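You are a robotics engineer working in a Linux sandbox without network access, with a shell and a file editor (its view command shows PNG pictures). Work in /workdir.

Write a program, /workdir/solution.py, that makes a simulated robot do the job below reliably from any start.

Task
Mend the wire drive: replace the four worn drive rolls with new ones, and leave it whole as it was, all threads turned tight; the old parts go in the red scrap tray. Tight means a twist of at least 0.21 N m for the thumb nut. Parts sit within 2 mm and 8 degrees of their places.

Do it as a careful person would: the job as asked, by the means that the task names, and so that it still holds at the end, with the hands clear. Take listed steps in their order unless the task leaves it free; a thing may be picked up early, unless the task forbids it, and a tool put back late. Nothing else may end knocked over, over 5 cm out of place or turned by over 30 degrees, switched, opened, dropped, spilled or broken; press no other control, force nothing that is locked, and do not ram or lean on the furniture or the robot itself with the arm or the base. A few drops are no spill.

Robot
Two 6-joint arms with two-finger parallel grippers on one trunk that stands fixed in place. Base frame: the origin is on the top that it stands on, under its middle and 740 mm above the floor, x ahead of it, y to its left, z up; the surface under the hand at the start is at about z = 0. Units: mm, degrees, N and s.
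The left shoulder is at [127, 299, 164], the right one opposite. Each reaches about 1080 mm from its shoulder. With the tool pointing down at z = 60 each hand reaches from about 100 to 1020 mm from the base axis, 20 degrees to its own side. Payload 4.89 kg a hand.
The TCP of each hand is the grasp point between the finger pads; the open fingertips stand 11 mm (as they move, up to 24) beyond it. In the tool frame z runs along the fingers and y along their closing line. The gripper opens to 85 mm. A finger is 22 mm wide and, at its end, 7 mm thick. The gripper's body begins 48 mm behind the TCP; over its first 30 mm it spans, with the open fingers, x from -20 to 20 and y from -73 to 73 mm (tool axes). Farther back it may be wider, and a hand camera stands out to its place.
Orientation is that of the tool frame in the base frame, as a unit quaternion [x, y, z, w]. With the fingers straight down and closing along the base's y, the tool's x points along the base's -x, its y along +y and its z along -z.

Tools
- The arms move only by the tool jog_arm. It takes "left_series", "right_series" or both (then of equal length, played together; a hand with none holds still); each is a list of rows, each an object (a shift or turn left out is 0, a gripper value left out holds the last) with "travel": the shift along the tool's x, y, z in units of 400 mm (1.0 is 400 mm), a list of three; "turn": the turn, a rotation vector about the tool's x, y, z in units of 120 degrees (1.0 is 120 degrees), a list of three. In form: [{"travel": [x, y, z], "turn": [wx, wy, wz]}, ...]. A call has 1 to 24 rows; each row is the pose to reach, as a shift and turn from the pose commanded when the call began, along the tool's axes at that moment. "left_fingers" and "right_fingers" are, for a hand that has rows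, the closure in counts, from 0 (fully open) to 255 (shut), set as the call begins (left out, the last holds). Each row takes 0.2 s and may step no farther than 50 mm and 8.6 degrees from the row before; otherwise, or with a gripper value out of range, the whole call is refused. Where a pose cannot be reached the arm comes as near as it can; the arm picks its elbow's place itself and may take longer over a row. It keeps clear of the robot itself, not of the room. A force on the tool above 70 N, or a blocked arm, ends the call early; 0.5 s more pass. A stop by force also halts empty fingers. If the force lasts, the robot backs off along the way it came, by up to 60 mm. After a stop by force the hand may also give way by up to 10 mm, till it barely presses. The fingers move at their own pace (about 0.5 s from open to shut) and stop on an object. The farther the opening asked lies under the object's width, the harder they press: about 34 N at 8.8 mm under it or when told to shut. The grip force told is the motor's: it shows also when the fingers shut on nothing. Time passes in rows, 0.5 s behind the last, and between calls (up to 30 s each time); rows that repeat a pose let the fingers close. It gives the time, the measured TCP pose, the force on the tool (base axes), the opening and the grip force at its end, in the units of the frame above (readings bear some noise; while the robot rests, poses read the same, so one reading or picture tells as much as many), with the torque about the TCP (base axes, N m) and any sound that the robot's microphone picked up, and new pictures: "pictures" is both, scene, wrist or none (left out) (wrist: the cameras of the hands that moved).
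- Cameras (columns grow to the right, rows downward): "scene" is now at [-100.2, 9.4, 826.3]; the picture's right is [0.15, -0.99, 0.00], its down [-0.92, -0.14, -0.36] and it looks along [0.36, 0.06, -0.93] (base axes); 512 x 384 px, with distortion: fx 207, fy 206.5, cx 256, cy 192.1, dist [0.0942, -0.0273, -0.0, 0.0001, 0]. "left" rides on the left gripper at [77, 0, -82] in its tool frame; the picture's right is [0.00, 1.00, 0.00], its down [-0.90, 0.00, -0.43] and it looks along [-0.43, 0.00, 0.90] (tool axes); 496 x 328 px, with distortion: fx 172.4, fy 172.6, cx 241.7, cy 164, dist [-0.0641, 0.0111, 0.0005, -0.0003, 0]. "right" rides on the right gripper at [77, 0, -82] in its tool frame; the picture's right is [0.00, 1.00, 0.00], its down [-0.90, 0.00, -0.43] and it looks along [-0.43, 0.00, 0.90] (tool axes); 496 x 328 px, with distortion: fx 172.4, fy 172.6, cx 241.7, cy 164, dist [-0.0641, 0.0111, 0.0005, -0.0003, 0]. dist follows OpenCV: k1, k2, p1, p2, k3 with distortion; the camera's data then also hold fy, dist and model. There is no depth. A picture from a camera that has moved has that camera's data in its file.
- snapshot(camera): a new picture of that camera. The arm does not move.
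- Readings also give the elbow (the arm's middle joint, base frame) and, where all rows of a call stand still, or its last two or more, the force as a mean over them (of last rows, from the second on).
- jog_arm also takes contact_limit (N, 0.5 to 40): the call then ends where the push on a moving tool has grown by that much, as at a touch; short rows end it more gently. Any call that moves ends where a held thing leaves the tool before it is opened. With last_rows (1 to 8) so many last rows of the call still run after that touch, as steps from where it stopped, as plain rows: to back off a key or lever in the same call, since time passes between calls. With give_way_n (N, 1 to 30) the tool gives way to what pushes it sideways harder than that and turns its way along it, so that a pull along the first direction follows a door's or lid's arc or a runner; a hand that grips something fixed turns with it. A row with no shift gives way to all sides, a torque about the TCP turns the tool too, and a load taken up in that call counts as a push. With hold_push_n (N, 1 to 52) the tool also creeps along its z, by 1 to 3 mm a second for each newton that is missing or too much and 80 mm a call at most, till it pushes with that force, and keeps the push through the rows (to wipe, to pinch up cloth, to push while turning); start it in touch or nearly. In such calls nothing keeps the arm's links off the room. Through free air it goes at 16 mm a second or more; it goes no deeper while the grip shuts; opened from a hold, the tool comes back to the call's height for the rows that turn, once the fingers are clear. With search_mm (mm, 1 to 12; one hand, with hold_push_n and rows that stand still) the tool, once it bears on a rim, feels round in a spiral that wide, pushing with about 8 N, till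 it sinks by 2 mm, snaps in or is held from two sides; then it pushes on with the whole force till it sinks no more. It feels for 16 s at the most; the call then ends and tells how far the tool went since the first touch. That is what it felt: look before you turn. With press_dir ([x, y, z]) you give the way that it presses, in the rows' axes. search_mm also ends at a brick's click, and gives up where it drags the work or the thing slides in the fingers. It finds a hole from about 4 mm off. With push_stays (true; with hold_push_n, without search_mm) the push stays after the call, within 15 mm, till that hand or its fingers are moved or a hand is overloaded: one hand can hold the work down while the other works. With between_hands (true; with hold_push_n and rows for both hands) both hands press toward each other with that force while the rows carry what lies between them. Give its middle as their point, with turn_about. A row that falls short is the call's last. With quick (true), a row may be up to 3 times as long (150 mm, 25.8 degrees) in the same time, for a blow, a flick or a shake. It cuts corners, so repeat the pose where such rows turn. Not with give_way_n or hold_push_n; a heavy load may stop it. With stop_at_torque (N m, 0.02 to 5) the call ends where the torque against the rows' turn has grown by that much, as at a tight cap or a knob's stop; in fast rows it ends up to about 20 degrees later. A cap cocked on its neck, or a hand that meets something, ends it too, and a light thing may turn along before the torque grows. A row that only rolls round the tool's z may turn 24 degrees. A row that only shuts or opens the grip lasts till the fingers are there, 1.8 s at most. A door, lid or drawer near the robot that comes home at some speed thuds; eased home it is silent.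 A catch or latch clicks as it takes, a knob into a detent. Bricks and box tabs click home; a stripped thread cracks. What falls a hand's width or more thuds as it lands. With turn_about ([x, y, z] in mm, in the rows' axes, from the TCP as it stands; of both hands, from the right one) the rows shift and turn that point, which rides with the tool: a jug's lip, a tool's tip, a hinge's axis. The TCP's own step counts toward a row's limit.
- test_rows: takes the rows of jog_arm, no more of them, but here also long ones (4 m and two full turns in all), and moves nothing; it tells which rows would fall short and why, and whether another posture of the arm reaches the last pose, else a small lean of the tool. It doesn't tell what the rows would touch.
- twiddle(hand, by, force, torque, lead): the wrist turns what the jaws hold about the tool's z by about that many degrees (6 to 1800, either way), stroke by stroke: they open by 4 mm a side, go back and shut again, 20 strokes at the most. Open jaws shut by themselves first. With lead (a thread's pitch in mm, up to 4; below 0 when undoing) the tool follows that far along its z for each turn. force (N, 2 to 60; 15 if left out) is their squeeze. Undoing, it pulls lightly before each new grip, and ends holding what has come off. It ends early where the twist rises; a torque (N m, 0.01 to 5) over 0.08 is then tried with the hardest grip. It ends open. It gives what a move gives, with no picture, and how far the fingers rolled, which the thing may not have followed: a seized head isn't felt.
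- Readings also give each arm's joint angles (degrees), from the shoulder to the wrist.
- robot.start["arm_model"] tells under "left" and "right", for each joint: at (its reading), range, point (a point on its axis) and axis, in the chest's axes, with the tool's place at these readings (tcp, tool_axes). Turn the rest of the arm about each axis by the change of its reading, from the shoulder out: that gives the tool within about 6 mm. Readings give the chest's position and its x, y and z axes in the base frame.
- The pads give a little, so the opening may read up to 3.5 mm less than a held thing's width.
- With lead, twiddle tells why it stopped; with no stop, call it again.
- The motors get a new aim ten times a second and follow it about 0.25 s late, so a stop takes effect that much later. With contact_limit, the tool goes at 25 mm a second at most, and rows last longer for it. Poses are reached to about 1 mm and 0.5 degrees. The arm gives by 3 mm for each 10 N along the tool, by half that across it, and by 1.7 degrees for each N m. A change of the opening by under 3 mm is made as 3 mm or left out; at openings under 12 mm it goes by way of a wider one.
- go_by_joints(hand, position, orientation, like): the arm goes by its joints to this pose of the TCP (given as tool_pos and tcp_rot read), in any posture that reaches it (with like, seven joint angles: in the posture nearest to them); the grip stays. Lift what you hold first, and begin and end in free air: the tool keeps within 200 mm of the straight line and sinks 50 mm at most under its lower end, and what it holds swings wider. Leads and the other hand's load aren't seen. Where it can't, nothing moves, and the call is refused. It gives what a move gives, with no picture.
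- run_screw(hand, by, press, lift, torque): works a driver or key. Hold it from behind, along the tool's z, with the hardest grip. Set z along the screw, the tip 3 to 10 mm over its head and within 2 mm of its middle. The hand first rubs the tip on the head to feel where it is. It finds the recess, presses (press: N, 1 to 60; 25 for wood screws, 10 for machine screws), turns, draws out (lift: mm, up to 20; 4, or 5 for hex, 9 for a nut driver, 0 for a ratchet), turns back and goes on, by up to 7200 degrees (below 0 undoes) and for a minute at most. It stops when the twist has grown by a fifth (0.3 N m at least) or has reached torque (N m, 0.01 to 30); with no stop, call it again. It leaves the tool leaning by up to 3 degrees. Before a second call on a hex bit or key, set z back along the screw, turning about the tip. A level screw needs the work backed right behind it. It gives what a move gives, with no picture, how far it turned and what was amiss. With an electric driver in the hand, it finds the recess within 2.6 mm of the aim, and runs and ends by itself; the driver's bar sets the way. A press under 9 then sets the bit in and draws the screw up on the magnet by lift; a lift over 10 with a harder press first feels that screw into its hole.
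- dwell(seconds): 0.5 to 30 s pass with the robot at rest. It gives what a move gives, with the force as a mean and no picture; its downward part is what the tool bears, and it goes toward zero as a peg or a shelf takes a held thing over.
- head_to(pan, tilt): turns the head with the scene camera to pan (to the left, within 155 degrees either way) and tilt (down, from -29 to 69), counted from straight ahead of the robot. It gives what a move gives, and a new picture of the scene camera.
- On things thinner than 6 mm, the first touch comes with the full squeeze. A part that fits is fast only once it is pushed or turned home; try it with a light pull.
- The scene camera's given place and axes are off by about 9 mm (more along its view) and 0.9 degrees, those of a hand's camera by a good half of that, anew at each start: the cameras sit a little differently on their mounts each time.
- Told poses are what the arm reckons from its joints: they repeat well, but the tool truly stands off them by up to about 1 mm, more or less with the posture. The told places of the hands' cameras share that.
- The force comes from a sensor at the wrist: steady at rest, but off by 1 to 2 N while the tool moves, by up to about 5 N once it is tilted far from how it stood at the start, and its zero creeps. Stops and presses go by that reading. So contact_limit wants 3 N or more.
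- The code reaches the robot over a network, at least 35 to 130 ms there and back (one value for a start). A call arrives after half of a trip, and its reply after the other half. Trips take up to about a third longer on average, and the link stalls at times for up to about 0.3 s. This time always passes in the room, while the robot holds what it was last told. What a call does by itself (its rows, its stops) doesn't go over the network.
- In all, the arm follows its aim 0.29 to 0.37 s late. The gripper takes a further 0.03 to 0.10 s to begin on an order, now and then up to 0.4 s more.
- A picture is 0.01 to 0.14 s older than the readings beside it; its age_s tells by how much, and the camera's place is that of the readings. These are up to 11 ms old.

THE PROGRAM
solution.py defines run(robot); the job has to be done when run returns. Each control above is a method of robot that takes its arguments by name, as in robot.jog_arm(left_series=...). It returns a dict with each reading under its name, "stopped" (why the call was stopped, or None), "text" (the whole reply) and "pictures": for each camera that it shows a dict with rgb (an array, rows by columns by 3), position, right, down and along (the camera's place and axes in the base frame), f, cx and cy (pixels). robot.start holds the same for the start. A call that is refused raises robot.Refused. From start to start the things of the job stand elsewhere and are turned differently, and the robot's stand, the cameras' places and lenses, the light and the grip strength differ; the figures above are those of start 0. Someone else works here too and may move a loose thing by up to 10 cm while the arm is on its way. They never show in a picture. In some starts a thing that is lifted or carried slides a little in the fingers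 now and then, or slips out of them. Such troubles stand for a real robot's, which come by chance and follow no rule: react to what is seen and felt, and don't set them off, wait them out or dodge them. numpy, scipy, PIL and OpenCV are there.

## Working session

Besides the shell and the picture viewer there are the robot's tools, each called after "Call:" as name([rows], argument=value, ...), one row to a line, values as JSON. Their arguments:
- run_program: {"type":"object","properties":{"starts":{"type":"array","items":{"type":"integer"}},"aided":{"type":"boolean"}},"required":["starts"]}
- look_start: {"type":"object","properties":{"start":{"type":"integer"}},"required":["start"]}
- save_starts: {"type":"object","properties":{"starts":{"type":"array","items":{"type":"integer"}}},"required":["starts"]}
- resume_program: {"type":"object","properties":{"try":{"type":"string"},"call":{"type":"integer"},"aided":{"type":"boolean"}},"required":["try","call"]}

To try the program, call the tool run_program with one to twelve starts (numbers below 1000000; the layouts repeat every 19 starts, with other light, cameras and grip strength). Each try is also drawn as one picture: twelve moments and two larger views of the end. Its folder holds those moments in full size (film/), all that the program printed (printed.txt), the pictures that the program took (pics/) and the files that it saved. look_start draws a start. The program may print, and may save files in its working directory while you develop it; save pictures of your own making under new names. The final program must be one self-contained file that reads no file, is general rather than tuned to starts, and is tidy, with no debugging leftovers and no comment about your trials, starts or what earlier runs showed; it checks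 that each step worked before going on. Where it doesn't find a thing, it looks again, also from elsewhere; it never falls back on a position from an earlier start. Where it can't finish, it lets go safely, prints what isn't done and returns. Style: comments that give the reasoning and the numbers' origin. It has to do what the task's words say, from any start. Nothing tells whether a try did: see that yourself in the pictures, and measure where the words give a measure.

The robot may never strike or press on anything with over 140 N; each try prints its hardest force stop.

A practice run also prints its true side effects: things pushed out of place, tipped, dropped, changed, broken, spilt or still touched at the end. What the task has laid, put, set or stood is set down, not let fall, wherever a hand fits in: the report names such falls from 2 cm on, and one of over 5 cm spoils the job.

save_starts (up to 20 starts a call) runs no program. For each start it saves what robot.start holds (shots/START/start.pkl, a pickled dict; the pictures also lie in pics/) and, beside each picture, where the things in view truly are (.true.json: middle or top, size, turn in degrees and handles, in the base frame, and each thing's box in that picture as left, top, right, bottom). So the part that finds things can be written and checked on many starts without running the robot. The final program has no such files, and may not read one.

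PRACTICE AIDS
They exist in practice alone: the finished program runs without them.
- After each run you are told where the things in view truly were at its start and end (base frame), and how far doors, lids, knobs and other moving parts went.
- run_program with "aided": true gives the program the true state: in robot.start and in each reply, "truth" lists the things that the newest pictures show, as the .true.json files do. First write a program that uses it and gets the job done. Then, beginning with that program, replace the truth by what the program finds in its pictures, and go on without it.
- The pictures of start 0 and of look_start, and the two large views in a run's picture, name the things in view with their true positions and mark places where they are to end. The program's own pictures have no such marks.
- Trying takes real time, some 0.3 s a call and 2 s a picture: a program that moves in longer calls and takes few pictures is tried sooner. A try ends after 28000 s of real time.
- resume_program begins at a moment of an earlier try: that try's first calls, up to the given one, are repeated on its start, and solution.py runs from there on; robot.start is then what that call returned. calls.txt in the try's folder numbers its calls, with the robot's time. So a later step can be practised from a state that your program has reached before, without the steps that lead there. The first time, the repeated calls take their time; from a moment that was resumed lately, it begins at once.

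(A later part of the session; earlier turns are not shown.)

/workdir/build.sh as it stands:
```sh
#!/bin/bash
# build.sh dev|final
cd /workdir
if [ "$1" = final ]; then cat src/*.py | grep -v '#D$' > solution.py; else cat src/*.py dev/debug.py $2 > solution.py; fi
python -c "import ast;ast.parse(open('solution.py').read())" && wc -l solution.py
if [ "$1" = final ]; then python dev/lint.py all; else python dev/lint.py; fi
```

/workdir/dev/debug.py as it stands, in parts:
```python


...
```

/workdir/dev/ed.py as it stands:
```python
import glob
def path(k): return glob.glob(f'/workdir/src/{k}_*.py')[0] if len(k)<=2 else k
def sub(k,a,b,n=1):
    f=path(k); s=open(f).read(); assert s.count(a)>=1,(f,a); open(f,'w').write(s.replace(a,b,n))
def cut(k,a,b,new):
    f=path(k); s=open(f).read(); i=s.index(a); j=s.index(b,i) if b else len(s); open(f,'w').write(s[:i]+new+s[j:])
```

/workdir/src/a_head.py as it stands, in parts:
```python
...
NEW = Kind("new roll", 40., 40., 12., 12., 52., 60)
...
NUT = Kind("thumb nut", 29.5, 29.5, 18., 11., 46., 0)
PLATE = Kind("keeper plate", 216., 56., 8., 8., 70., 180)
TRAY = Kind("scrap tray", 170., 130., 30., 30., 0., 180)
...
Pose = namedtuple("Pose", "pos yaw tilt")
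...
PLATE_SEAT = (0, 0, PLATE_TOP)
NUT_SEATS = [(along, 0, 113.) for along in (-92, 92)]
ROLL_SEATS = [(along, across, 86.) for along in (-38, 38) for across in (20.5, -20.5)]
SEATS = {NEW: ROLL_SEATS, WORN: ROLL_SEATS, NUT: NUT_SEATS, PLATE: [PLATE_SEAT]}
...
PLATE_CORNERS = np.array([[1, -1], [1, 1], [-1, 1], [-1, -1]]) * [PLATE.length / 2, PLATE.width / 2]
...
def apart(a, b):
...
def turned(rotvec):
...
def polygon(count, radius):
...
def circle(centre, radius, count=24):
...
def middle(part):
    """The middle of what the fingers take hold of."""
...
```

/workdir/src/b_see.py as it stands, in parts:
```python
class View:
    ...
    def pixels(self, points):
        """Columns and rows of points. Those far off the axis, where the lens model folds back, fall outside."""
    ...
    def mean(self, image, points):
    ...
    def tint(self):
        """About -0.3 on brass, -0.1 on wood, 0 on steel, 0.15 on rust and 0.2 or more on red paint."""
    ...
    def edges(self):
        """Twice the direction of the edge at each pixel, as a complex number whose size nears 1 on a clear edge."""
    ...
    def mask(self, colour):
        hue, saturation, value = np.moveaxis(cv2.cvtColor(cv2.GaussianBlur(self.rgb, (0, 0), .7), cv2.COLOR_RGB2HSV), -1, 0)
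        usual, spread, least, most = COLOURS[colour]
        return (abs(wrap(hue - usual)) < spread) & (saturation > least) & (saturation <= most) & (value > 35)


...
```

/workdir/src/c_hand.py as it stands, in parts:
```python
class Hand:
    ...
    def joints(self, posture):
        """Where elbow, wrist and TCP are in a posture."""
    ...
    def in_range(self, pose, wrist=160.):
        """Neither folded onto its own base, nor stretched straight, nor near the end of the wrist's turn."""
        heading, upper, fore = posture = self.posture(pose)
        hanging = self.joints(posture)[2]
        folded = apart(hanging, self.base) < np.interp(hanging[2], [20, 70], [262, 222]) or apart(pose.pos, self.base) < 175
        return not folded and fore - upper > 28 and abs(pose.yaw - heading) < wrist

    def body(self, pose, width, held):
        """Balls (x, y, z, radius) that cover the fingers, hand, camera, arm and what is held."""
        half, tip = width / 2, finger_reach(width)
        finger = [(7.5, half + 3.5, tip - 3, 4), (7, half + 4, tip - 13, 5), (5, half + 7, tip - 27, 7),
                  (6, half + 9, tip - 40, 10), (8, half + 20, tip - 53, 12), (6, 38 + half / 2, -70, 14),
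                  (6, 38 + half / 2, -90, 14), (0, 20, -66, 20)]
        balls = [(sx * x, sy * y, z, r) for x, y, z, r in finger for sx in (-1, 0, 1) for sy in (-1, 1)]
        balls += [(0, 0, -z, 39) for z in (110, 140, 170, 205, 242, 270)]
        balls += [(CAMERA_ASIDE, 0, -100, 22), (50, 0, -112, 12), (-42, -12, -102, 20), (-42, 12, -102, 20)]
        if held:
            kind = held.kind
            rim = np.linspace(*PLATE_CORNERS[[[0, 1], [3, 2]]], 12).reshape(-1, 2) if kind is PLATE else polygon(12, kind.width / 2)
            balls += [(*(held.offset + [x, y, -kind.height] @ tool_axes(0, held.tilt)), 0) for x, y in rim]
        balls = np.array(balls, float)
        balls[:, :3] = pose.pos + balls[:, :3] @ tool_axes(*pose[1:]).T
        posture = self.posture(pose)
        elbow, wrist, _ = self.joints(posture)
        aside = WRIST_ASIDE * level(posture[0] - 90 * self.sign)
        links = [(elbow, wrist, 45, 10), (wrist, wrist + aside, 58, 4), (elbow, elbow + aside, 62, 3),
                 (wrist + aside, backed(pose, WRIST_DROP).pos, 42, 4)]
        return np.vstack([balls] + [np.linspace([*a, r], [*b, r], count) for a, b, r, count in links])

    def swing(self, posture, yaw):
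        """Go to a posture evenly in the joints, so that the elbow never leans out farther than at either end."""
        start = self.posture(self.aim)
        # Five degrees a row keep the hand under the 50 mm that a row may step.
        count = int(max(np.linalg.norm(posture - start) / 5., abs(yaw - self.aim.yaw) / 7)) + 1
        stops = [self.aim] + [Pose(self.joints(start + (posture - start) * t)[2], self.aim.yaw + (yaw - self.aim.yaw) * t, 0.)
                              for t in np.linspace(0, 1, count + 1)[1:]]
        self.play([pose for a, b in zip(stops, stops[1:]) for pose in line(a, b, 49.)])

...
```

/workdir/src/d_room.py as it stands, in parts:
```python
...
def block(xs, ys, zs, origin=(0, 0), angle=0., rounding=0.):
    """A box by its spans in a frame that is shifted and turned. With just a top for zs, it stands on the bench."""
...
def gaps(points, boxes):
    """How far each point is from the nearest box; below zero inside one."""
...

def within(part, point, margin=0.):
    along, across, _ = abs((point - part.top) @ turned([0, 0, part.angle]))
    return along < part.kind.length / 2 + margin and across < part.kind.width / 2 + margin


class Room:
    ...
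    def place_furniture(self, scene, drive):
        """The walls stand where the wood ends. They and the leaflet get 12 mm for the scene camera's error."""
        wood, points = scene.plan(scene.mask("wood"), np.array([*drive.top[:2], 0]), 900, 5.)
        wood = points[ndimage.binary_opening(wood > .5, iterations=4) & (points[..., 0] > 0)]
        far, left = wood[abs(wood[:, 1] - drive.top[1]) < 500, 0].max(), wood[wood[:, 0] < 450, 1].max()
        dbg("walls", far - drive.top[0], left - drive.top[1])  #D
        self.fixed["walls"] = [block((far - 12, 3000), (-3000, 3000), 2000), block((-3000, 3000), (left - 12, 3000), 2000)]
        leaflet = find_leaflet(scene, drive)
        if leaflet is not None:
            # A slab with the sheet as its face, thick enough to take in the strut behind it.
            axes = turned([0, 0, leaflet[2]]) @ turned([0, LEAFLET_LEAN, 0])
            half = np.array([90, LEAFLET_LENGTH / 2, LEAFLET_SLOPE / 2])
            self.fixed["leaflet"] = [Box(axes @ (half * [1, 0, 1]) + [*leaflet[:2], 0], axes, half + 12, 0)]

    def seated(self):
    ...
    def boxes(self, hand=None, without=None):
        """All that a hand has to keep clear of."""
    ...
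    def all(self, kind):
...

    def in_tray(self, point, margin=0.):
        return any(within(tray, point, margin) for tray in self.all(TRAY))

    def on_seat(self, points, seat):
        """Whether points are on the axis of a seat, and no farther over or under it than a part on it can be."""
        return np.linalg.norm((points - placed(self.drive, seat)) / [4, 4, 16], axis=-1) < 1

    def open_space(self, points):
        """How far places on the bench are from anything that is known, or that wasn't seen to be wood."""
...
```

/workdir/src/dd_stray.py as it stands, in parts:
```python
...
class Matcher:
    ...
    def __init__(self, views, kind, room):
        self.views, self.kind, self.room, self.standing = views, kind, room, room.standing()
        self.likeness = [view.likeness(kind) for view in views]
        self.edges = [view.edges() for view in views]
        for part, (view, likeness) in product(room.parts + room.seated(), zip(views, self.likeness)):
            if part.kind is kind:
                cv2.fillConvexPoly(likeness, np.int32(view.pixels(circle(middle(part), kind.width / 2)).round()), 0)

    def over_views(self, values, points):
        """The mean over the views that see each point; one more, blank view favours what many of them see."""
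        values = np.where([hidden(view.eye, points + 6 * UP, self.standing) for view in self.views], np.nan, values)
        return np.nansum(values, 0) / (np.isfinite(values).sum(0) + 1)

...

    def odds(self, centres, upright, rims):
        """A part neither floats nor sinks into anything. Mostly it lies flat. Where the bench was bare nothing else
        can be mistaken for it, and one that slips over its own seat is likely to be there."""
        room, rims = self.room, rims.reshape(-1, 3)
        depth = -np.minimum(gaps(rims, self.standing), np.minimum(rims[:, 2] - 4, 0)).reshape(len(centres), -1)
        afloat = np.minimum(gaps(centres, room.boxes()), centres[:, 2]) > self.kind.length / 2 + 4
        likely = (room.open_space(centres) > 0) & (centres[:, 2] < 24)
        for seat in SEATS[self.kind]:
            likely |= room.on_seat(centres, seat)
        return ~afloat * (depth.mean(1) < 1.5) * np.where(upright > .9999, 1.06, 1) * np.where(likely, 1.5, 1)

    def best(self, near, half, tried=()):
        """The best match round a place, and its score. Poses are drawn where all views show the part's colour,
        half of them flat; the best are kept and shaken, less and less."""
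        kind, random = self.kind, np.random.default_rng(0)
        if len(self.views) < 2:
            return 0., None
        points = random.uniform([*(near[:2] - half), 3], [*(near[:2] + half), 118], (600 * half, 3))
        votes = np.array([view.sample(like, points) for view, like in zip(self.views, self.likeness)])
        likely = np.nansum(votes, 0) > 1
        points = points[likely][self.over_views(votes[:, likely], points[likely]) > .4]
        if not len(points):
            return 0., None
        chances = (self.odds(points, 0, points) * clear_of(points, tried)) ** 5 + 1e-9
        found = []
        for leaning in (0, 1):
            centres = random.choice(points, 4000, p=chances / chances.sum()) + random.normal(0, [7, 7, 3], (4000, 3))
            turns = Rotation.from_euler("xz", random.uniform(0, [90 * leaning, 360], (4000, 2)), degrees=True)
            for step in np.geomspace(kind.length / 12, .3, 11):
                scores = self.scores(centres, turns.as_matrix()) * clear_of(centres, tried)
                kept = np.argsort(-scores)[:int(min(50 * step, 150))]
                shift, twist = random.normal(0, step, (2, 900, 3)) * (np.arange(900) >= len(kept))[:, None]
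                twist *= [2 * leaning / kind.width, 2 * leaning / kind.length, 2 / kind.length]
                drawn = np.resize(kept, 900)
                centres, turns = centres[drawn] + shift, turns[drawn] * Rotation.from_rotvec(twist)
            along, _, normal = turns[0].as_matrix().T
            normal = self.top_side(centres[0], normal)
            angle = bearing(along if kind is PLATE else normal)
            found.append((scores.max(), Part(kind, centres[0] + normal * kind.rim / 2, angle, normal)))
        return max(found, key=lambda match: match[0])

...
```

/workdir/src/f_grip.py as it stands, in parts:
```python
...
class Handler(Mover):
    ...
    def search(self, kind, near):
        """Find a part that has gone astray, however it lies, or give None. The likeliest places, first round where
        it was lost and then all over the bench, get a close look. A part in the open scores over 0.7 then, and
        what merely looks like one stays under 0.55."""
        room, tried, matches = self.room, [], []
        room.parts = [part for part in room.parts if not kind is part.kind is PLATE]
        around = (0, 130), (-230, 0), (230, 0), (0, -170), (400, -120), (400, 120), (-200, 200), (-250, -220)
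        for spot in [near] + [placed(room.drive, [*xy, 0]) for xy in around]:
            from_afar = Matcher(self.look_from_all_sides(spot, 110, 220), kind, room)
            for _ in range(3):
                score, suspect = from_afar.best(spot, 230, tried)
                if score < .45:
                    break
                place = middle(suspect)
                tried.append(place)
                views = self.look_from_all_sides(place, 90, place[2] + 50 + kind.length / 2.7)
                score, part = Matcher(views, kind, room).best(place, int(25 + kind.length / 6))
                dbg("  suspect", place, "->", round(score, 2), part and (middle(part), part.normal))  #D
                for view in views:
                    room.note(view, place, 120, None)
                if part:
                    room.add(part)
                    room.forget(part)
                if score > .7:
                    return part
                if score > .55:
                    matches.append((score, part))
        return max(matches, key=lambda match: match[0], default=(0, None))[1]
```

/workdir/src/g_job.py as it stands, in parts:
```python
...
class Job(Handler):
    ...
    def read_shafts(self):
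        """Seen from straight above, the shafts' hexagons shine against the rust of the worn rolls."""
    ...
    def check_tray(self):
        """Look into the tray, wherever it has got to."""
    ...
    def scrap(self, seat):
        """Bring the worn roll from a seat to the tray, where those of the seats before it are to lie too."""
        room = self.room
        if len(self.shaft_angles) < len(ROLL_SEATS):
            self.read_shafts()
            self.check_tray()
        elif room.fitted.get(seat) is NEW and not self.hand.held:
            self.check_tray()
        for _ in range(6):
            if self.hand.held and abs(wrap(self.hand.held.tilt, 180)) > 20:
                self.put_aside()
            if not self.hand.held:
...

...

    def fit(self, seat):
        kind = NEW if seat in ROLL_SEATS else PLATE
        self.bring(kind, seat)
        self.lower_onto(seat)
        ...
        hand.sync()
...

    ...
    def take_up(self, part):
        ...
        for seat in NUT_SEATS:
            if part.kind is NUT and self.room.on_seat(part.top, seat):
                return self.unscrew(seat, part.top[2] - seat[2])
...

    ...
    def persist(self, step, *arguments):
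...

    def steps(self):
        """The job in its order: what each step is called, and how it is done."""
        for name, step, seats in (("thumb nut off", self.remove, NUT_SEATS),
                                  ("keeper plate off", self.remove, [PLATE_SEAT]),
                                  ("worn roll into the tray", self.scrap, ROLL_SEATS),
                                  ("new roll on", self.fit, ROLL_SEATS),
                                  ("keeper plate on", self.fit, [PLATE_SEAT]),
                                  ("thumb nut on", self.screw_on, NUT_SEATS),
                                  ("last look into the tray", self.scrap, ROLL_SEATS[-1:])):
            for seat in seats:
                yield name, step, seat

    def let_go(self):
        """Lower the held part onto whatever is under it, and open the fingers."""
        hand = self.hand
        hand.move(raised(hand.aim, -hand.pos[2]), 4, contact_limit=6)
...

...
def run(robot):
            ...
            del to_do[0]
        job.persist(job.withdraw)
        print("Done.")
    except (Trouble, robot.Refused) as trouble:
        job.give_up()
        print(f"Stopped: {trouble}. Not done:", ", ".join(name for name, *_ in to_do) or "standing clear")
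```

```bash
cd /workdir && cat > /tmp/e.py <<'E'
import sys; sys.path.insert(0,'dev')
from ed import *
sub('g','''        if len(self.shaft_angles) < len(ROLL_SEATS):
            self.read_shafts()
            self.check_tray()
        elif room.fitted.get(seat) is NEW and not self.hand.held:
            self.check_tray()
''','')
cut('g','    def steps(self):','    def let_go','''    def steps(self):
        """The job in its order: what each step is called, and how it is done."""
        return [*(("thumb nut off", self.remove, seat) for seat in NUT_SEATS),
                ("keeper plate off", self.remove, PLATE_SEAT),
                ("look at the shafts", self.read_shafts),
                ("look into the tray", self.check_tray),
                *(("worn roll into the tray", self.scrap, seat) for seat in ROLL_SEATS),
                *(("new roll on", self.fit, NEW, seat) for seat in ROLL_SEATS),
                ("keeper plate on", self.fit, PLATE, PLATE_SEAT),
                *(("thumb nut on", self.screw_on, seat) for seat in NUT_SEATS),
                ("look into the tray", self.check_tray),
                ("count the worn rolls", self.scrap, ROLL_SEATS[-1]),
                ("stand clear", self.withdraw)]

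''')
sub('g','''    def fit(self, seat):
        kind = NEW if seat in ROLL_SEATS else PLATE
''','''    def fit(self, kind, seat):
''')
sub('g','        job.persist(job.withdraw)\n','')
sub('g',' or "standing clear")',')')
sub('b','''        hue, saturation, value = np.moveaxis(cv2.cvtColor(cv2.GaussianBlur(self.rgb, (0, 0), .7), cv2.COLOR_RGB2HSV), -1, 0)
''','''        hue, saturation, value = cv2.split(cv2.cvtColor(cv2.GaussianBlur(self.rgb, (0, 0), .7), cv2.COLOR_RGB2HSV))
''')
sub('c','''        folded = apart(hanging, self.base) < np.interp(hanging[2], [20, 70], [262, 222]) or apart(pose.pos, self.base) < 175
        return not folded and fore - upper > 28''','''        folded = apart(hanging, self.base) < np.interp(hanging[2], [20, 70], [262, 222])
        folded |= apart(pose.pos, self.base) < 175
        return not folded and fore - upper > 28''')
sub('c','''            kind = held.kind
            rim = np.linspace(*PLATE_CORNERS[[[0, 1], [3, 2]]], 12).reshape(-1, 2) if kind is PLATE else polygon(12, kind.width / 2)
''','''            kind, rim = held.kind, polygon(12, held.kind.width / 2)
            if kind is PLATE:
                rim = np.linspace(*PLATE_CORNERS[[[0, 1], [3, 2]]], 12).reshape(-1, 2)
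''')
sub('c','''        stops = [self.aim] + [Pose(self.joints(start + (posture - start) * t)[2], self.aim.yaw + (yaw - self.aim.yaw) * t, 0.)
                              for t in np.linspace(0, 1, count + 1)[1:]]
''','''        angles = np.linspace([*start, self.aim.yaw], [*posture, yaw], count + 1)[1:]
        stops = [self.aim] + [Pose(self.joints(row[:3])[2], row[3], 0.) for row in angles]
''')
sub('d','''        self.fixed["walls"] = [block((far - 12, 3000), (-3000, 3000), 2000), block((-3000, 3000), (left - 12, 3000), 2000)]
''','''        self.fixed["walls"] = [block((far - 12, 3000), (-3000, 3000), 2000),
                               block((-3000, 3000), (left - 12, 3000), 2000)]
''')
E
python /tmp/e.py; ./build.sh final | grep -v "unused local"; sleep 200; cat /tmp/t15.out
```

```text
1615 solution.py
n 56 score/err/tilt/neg/far [0.55 0.97 1.07] [ 0.78  1.8  25.9 ] [ 0.   0.  73.5] [0.2  0.52 0.62] [0.52 1.04 1.15]
w 61 score/err/tilt/neg/far [0.46 0.77 1.14] [0.3 0.7 1.4] [0. 0. 3.] [0.21 0.34 0.54] [0.39 0.67 1.07]
t 33 score/err/tilt/neg/far [0.55 0.93 1.17] [0.66 1.3  3.8 ] [ 0.   0.  30.8] [0.24 0.4  0.58] [0.35 0.89 1.17]
k 23 score/err/tilt/neg/far [0.94 1.18 1.24] [0.64 1.8  3.28] [0. 0. 5.] [0. 0. 0.] [0.91 1.18 1.25]
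1 t (-19, -92, 108) 0 0.59 1.4 26 rank 1 0.62 36
6 k (-144, 0, 13) 19 1.12 3.1 2 rank 0 1.11 15
11 w (112, 108, 11) 0 0.84 3.7 0 rank 0 0.69 77
14 w (75, 180, 6) 0 0.72 0.8 0 rank 9 0.48 235
25 n (90, -32, 58) 13 0.67 0.7 10 rank 0 0.67 42
27 n (-59, 39, 11) 0 0.68 1.1 0 rank 0 0.83 16
32 n (-145, 178, 6) 0 0.89 2.1 0 rank 9 0.5 69
47 n (94, 75, 11) 180 0.82 1.3 0 rank 1 0.78 56
49 n (64, 281, 20) 90 0.55 7.5 27 rank 2 0.57 12
61 n (6, 39, 91) 58 0.63 17.0 56 rank 2 0.65 28
62 n (169, 292, 6) 0 1.01 2.3 0 rank 1 0.72 217
63 n (62, 84, 25) 90 0.56 81.2 90 rank 9 0.59 56
64 k (248, -270, 13) 5 1.14 4.0 -5 rank 0 1.12 2
66 k (214, -269, 13) 5 1.15 3.3 -5 rank 0 1.12 1
67 t (35, -140, 12) 0 0.93 2.6 28 rank 0 0.95 5
68 t (-23, 172, 6) 180 0.53 4.4 0 rank 9 0.47 76
70 t (-18, 234, 6) 180 0.57 3.4 0 rank 9 0.37 30
71 t (0, 92, 116) 0 0.93 1.9 32 rank 0 0.86 13
72 w (-7, 39, 91) 60 0.62 0.7 3 rank 0 0.64 33
75 w (-159, -180, 6) 0 0.69 1.0 0 rank 0 0.64 28
78 w (-191, -107, 6) 0 0.66 0.6 0 rank 9 0.39 71
79 w (-6, -207, 10) 0 0.43 1.2 1 rank 3 0.36 177
80 w (157, -315, 6) 0 0.69 0.9 0 rank 9 0.32 447
83 w (-158, -180, 6) 0 0.69 1.0 0 rank 0 0.64 28
84 w (-160, -181, 6) 0 0.69 0.1 0 rank 0 0.64 30
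85 w (-159, -180, 6) 0 0.69 0.6 0 rank 0 0.65 29
89 w (-6, -207, 10) 0 0.92 2.3 15 rank 0 0.87 144
91 n (-75, -24, 20) 90 0.76 1.8 0 rank 2 0.59 32
94 t (-51, -93, 74) 0 0.61 2.8 15 rank 0 0.69 8
95 t (190, 63, 11) 155 0.82 2.9 24 rank 0 0.77 182
98 w (-158, -180, 6) 0 0.69 0.9 0 rank 0 0.64 28
102 t (0, 92, 116) 0 0.97 1.3 30 rank 0 0.9 15
108 n (301, -249, 20) 90 0.55 1.6 -5 rank 9 0.71 22
117 n (5, -39, 98) 20 0.58 13.4 47 rank 9 0.52 9
121 n (-18, -41, 92) 0 0.48 44.5 140 rank 9 0.51 12
123 n (-63, 326, 20) 90 0.6 1.2 0 rank 0 0.6 17
124 n (-58, 324, 20) 90 0.61 2.0 -1 rank 0 0.62 13
125 n (-60, 325, 20) 90 0.59 2.0 -1 rank 0 0.62 14
126 n (227, 369, 6) 180 0.97 1.3 0 rank 9 0.53 518
128 t (-188, -106, 15) 90 0.65 5.3 23 rank 1 0.65 106
133 w (-158, -123, 20) 90 0.64 1.1 -1 rank 0 0.51 113
139 n (4, -37, 98) 20 0.57 14.5 46 rank 9 0.52 11
143 n (160, 25, 20) 90 0.63 1.2 -2 rank 9 0.63 96
145 t (-305, -64, 6) 180 0.53 3.3 0 rank 9 0.55 254
146 t (76, 235, 6) 180 0.71 1.9 0 rank 9 0.33 14
147 t (-178, -66, 6) 180 0.72 2.4 0 rank 2 0.54 128
148 t (-89, 173, 15) 90 0.64 0.6 -2 rank 0 0.45 107
150 t (-83, 202, 15) 90 0.62 3.4 -22 rank 9 0.0 101
151 t (0, 92, 114) 0 0.85 2.8 38 rank 0 0.76 15
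155 w (-184, -124, 20) 90 1.05 0.8 0 rank 1 0.68 22
159 w (-31, -242, 10) 0 0.46 0.9 0 rank 9 0.38 279
160 w (-30, -242, 10) 0 0.46 0.4 0 rank 9 0.46 82
161 w (-104, 116, 6) 0 0.51 1.4 0 rank 9 0.47 397
162 w (-29, -242, 10) 0 0.46 0.7 1 rank 9 0.44 79
164 w (-29, -240, 10) 0 0.45 1.1 0 rank 9 0.41 79
170 n (-24, -39, 92) 0 0.57 71.0 101 rank 9 0.52 30
172 n (2, -38, 98) 19 0.55 15.2 46 rank 9 0.53 27
176 n (0, -38, 103) 0 0.52 19.7 68 rank 9 0.52 30
178 t (61, 248, 15) 90 0.73 3.1 -18 rank 9 0.53 356
neg [(48, 'n', 0.9, (27, 207, 8)), (47, 'n', 0.67, (26, 207, 5)), (50, 'n', 0.66, (14, 131, 23)), (158, 'w', 0.64, (-73, -204, 17)), (27, 'n', 0.61, (-59, -82, 24)), (30, 'n', 0.61, (-56, -125, 21)), (108, 'n', 0.61, (172, -387, 11)), (130, 't', 0.6, (71, -67, 72)), (168, 'n', 0.6, (-58, -104, 24)), (1, 't', 0.58, (73, -56, 54)), (39, 'n', 0.58, (-58, 96, 18)), (90, 'n', 0.58, (23, 35, 80)), (117, 'n', 0.58, (-21, 39, 76)), (139, 'n', 0.58, (-48, -42, 52)), (153, 'w', 0.58, (-65, -171, 22)), (176, 'n', 0.58, (-19, 38, 78)), (180, 't', 0.58, (94, -52, 50)), (43, 'n', 0.57, (-61, 103, 23)), (140, 'n', 0.57, (20, 35, 78)), (141, 'n', 0.57, (-62, 89, 20)), (151, 't', 0.57, (19, 110, 72)), (63, 'n', 0.56, (20, 38, 77)), (110, 'n', 0.56, (-48, -38, 56)), (121, 'n', 0.56, (-22, 36, 80))]
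```

```bash
cd /workdir && cat dev/cs.py | head -30; OMP_NUM_THREADS=1 python dev/cs.py close 68 145 49 108 123 176
```

```text
exec(open('/workdir/dev/sim.py').read())
C=cases(); ims=[]
for i in map(int,sys.argv[2:]):
    c=C[i]; t=c['t']
    for l in (c[sys.argv[1]][-4:]+[None]*4)[:4]:
        if l is None: ims.append(np.zeros((160,160,3))); continue
        v=V(l,l['mount']); uv=v.pixels(np.array(t['centre'],float))
        im=cv2.resize(cv2.getRectSubPix(v.rgb,(80,80),tuple(map(float,uv))),(160,160),interpolation=cv2.INTER_CUBIC)
        cv2.putText(im,str(i),(2,12),0,.45,(0,255,0)); ims.append(im)
save(ims,8)
```

View /workdir/v/a.png

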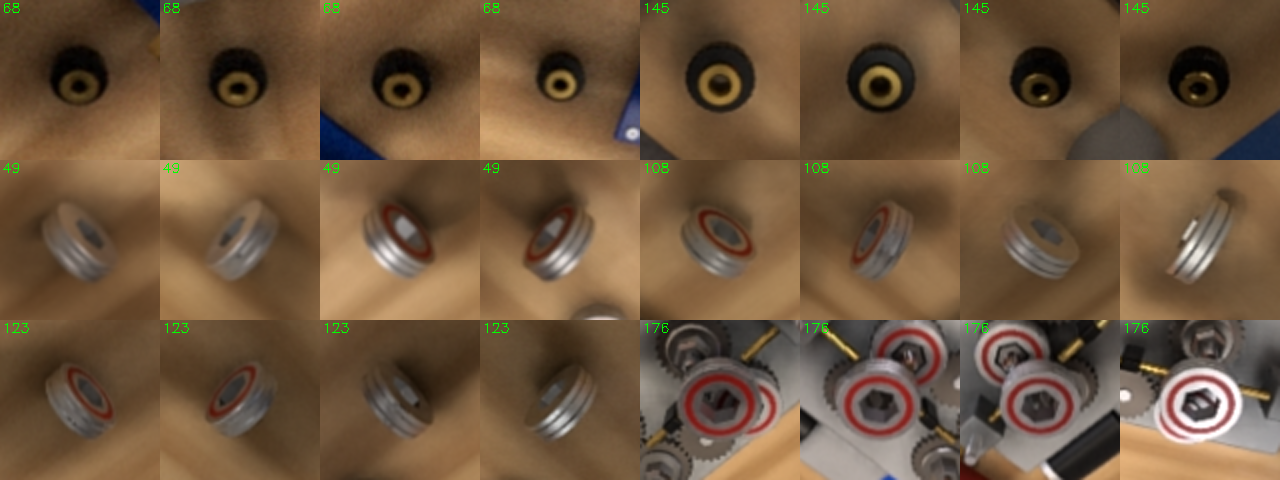

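```bash
cd /workdir && cat > /tmp/e.py <<'E'
import sys; sys.path.insert(0,'dev')
from ed import *
cut('dd','        self.likeness = [view.likeness(kind)','    def over_views','''        self.likeness = [np.maximum(view.likeness(kind), (view.tint() < -.25) & (kind is NUT)) for view in views]
        self.edges = [view.edges() for view in views]
        # Parts that are known are dimmed, not blanked: the one that is sought may lie across them.
        for part, (view, likeness) in product(room.parts + room.seated(), zip(views, self.likeness)):
            if part.kind is kind:
                corners = np.int32(view.pixels(circle(middle(part), kind.width / 2)).round())
                likeness *= cv2.fillConvexPoly(np.ones_like(likeness), corners, .3)

''')
cut('dd','    def odds(self','    def best(','''    def odds(self, centres, upright, rims):
        """A part doesn't sink into things, and needs one to lean on or to lie above the bench. Mostly it lies flat.
        On bare bench and in the tray nothing can be mistaken for it, and it may well have fallen onto its seat."""
        room, rims, reach, flat = self.room, rims.reshape(-1, 3), self.kind.length / 2 + 4, upright > .9999
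        depth = -np.minimum(gaps(rims, self.standing), np.minimum(rims[:, 2] - 4, 0)).reshape(len(centres), -1)
        rests = (gaps(centres, room.boxes()) < reach) | (centres[:, 2] < reach) & (flat | (abs(upright) < .5))
        likely = ((room.open_space(centres) > 0) | room.in_tray(centres)) & (centres[:, 2] < 26)
        for seat in set(SEATS[self.kind]) - set(room.fitted):
            likely |= room.on_seat(centres, seat) & flat
        return rests * (depth.mean(1) < 1.5) * np.where(flat, 1.08, 1) * np.where(likely, 1.7, 1)

''')
sub('dd','self.odds(points, 0, points)','self.odds(points, 1, points)')
sub('d','''    along, across, _ = abs((point - part.top) @ turned([0, 0, part.angle]))
    return along < part.kind.length / 2 + margin and across < part.kind.width / 2 + margin''','''    along, across, _ = abs((points - part.top) @ turned([0, 0, part.angle])).T
    return (along < part.kind.length / 2 + margin) & (across < part.kind.width / 2 + margin)''')
sub('d','def within(part, point, margin=0.)','def within(part, points, margin)')
sub('d','''    def in_tray(self, point, margin=0.):
        return any(within(tray, point, margin) for tray in self.all(TRAY))''','''    def in_tray(self, points, margin=0.):
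        return np.any([within(tray, points, margin) for tray in self.all(TRAY)], 0)''')
sub('dev/t15.py','r[4]<.7','r[4]<.66')
E
python /tmp/e.py; grep -n "within(" src/*.py; time OMP_NUM_THREADS=1 timeout 570 python dev/t15.py 1 25 27 49 50 61 63 67 68 70 71 72 79 91 94 95 102 108 117 121 123 128 130 133 139 143 145 148 151 158 159 160 170 172 176 178 90 140 43 3 4 5 7 8
```

```text
src/d_room.py:58:def within(part, points, margin):
src/d_room.py:126:        return np.any([within(tray, points, margin) for tray in self.all(TRAY)], 0)
n 19 score/err/tilt/neg/far [0.51 0.64 1.06] [ 0.48  1.7  48.53] [  0.    6.  127.8] [0.35 0.64 0.73] [0.58 0.68 1.13]
w 8 score/err/tilt/neg/far [0.63 0.89 1.19] [0.47 1.05 1.66] [0.  0.  2.3] [0.33 0.62 0.9 ] [0.52 0.66 1.1 ]
t 14 score/err/tilt/neg/far [0.62 0.95 1.22] [ 0.63  1.55 34.13] [ 0.    0.   40.75] [0.38 0.55 0.69] [0.62 0.84 1.18]
k 3 score/err/tilt/neg/far [1.24 1.28 1.34] [1.6  1.6  1.78] [0.4 4.  4. ] [0. 0. 0.] [1.23 1.28 1.38]
1 t (-19, -92, 108) 0 0.62 87.5 70 rank 9 0.65 36
25 n (90, -32, 58) 13 0.67 0.8 10 rank 3 0.69 42
49 n (64, 281, 20) 90 0.63 7.5 27 rank 3 0.65 12
61 n (6, 39, 91) 58 0.55 26.4 122 rank 9 0.56 28
63 n (62, 84, 25) 90 0.64 81.2 90 rank 9 0.6 56
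72 w (-7, 39, 91) 60 0.62 0.4 3 rank 0 0.64 33
91 n (-75, -24, 20) 90 0.86 1.9 0 rank 1 0.67 32
94 t (-51, -93, 74) 0 0.61 1.6 0 rank 1 0.7 8
95 t (190, 63, 11) 155 1.05 1.5 25 rank 0 0.98 182
108 n (301, -249, 20) 90 0.62 1.8 -6 rank 9 0.75 22
117 n (5, -39, 98) 20 0.51 0.3 6 rank 9 0.59 9
121 n (-18, -41, 92) 0 0.54 43.7 180 rank 9 0.66 12
128 t (-188, -106, 15) 90 0.86 5.4 23 rank 0 0.96 106
133 w (-158, -123, 20) 90 0.64 0.7 -1 rank 3 0.51 113
139 n (4, -37, 98) 20 0.51 0.5 4 rank 9 0.58 11
143 n (160, 25, 20) 90 0.72 1.3 -2 rank 9 0.83 96
145 t (-305, -64, 6) 180 0.79 1.2 0 rank 9 0.61 254
151 t (0, 92, 114) 0 0.86 5.1 0 rank 0 0.84 15
158 w (-195, -124, 6) 0 0.77 0.6 0 rank 1 0.72 15
159 w (-31, -242, 10) 0 1.1 0.9 0 rank 9 0.55 279
170 n (-24, -39, 92) 0 0.57 44.9 98 rank 9 0.72 30
172 n (2, -38, 98) 19 0.5 1.5 4 rank 9 0.61 27
176 n (0, -38, 103) 0 0.51 1.6 0 rank 9 0.65 30
178 t (61, 248, 15) 90 1.07 3.1 10 rank 9 0.62 356
90 n (24, -38, 87) 20 1.05 1.7 -20 rank 0 1.12 22
140 n (22, -36, 87) 22 0.95 1.7 -22 rank 0 1.09 15
neg [(160, 'w', 0.96, (-14, -188, 11)), (130, 't', 0.8, (-60, 7, 13)), (79, 'w', 0.79, (52, -235, 11)), (50, 'n', 0.76, (14, 130, 25)), (159, 'w', 0.76, (-14, -188, 11)), (158, 'w', 0.75, (-64, -197, 14)), (27, 'n', 0.73, (-59, -87, 25)), (108, 'n', 0.68, (206, -374, 24)), (117, 'n', 0.67, (-21, 39, 76)), (176, 'n', 0.67, (-19, 38, 78)), (90, 'n', 0.67, (24, 36, 80)), (43, 'n', 0.67, (-60, -172, 23)), (140, 'n', 0.66, (20, 35, 78)), (63, 'n', 0.64, (20, 38, 76)), (121, 'n', 0.64, (-21, 39, 76)), (139, 'n', 0.64, (-19, 37, 77)), (148, 't', 0.63, (-59, 77, 13)), (25, 'n', 0.62, (177, -22, 26)), (170, 'n', 0.61, (-21, 39, 76)), (172, 'n', 0.6, (24, 38, 80)), (91, 'n', 0.59, (-26, -137, 25)), (94, 't', 0.59, (-25, -131, 12)), (1, 't', 0.58, (73, -56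, 55)), (128, 't', 0.57, (-111, -18, 24))]
real	3m38.328s
user	6m53.936s
sys	0m7.066s
```

```bash
cd /workdir && cat > /tmp/e.py <<'E'
import sys; sys.path.insert(0,'dev')
from ed import *
cut('dd','        # Parts that are known are dimmed','    def over_views','''        for part, (view, likeness) in product(room.parts + room.seated(), zip(views, self.likeness)):
            if part.kind is kind:
                cv2.fillConvexPoly(likeness, np.int32(view.pixels(circle(middle(part), kind.width / 2)).round()), 0)

''')
sub('dd','room.open_space(centres) > 0','room.open_space(centres) > 10')
sub('dd','room.in_tray(centres))','room.in_tray(centres, -15))')
sub('f','if score > .7:','if score > .68:')
sub('g','self.room.on_seat(part.top, seat)','self.room.on_seat(middle(part), seat)')
sub('d','/ [4, 4, 16]','/ [6, 6, 20]')
E
python /tmp/e.py; ./build.sh dev
```

```text
1657 solution.py
```

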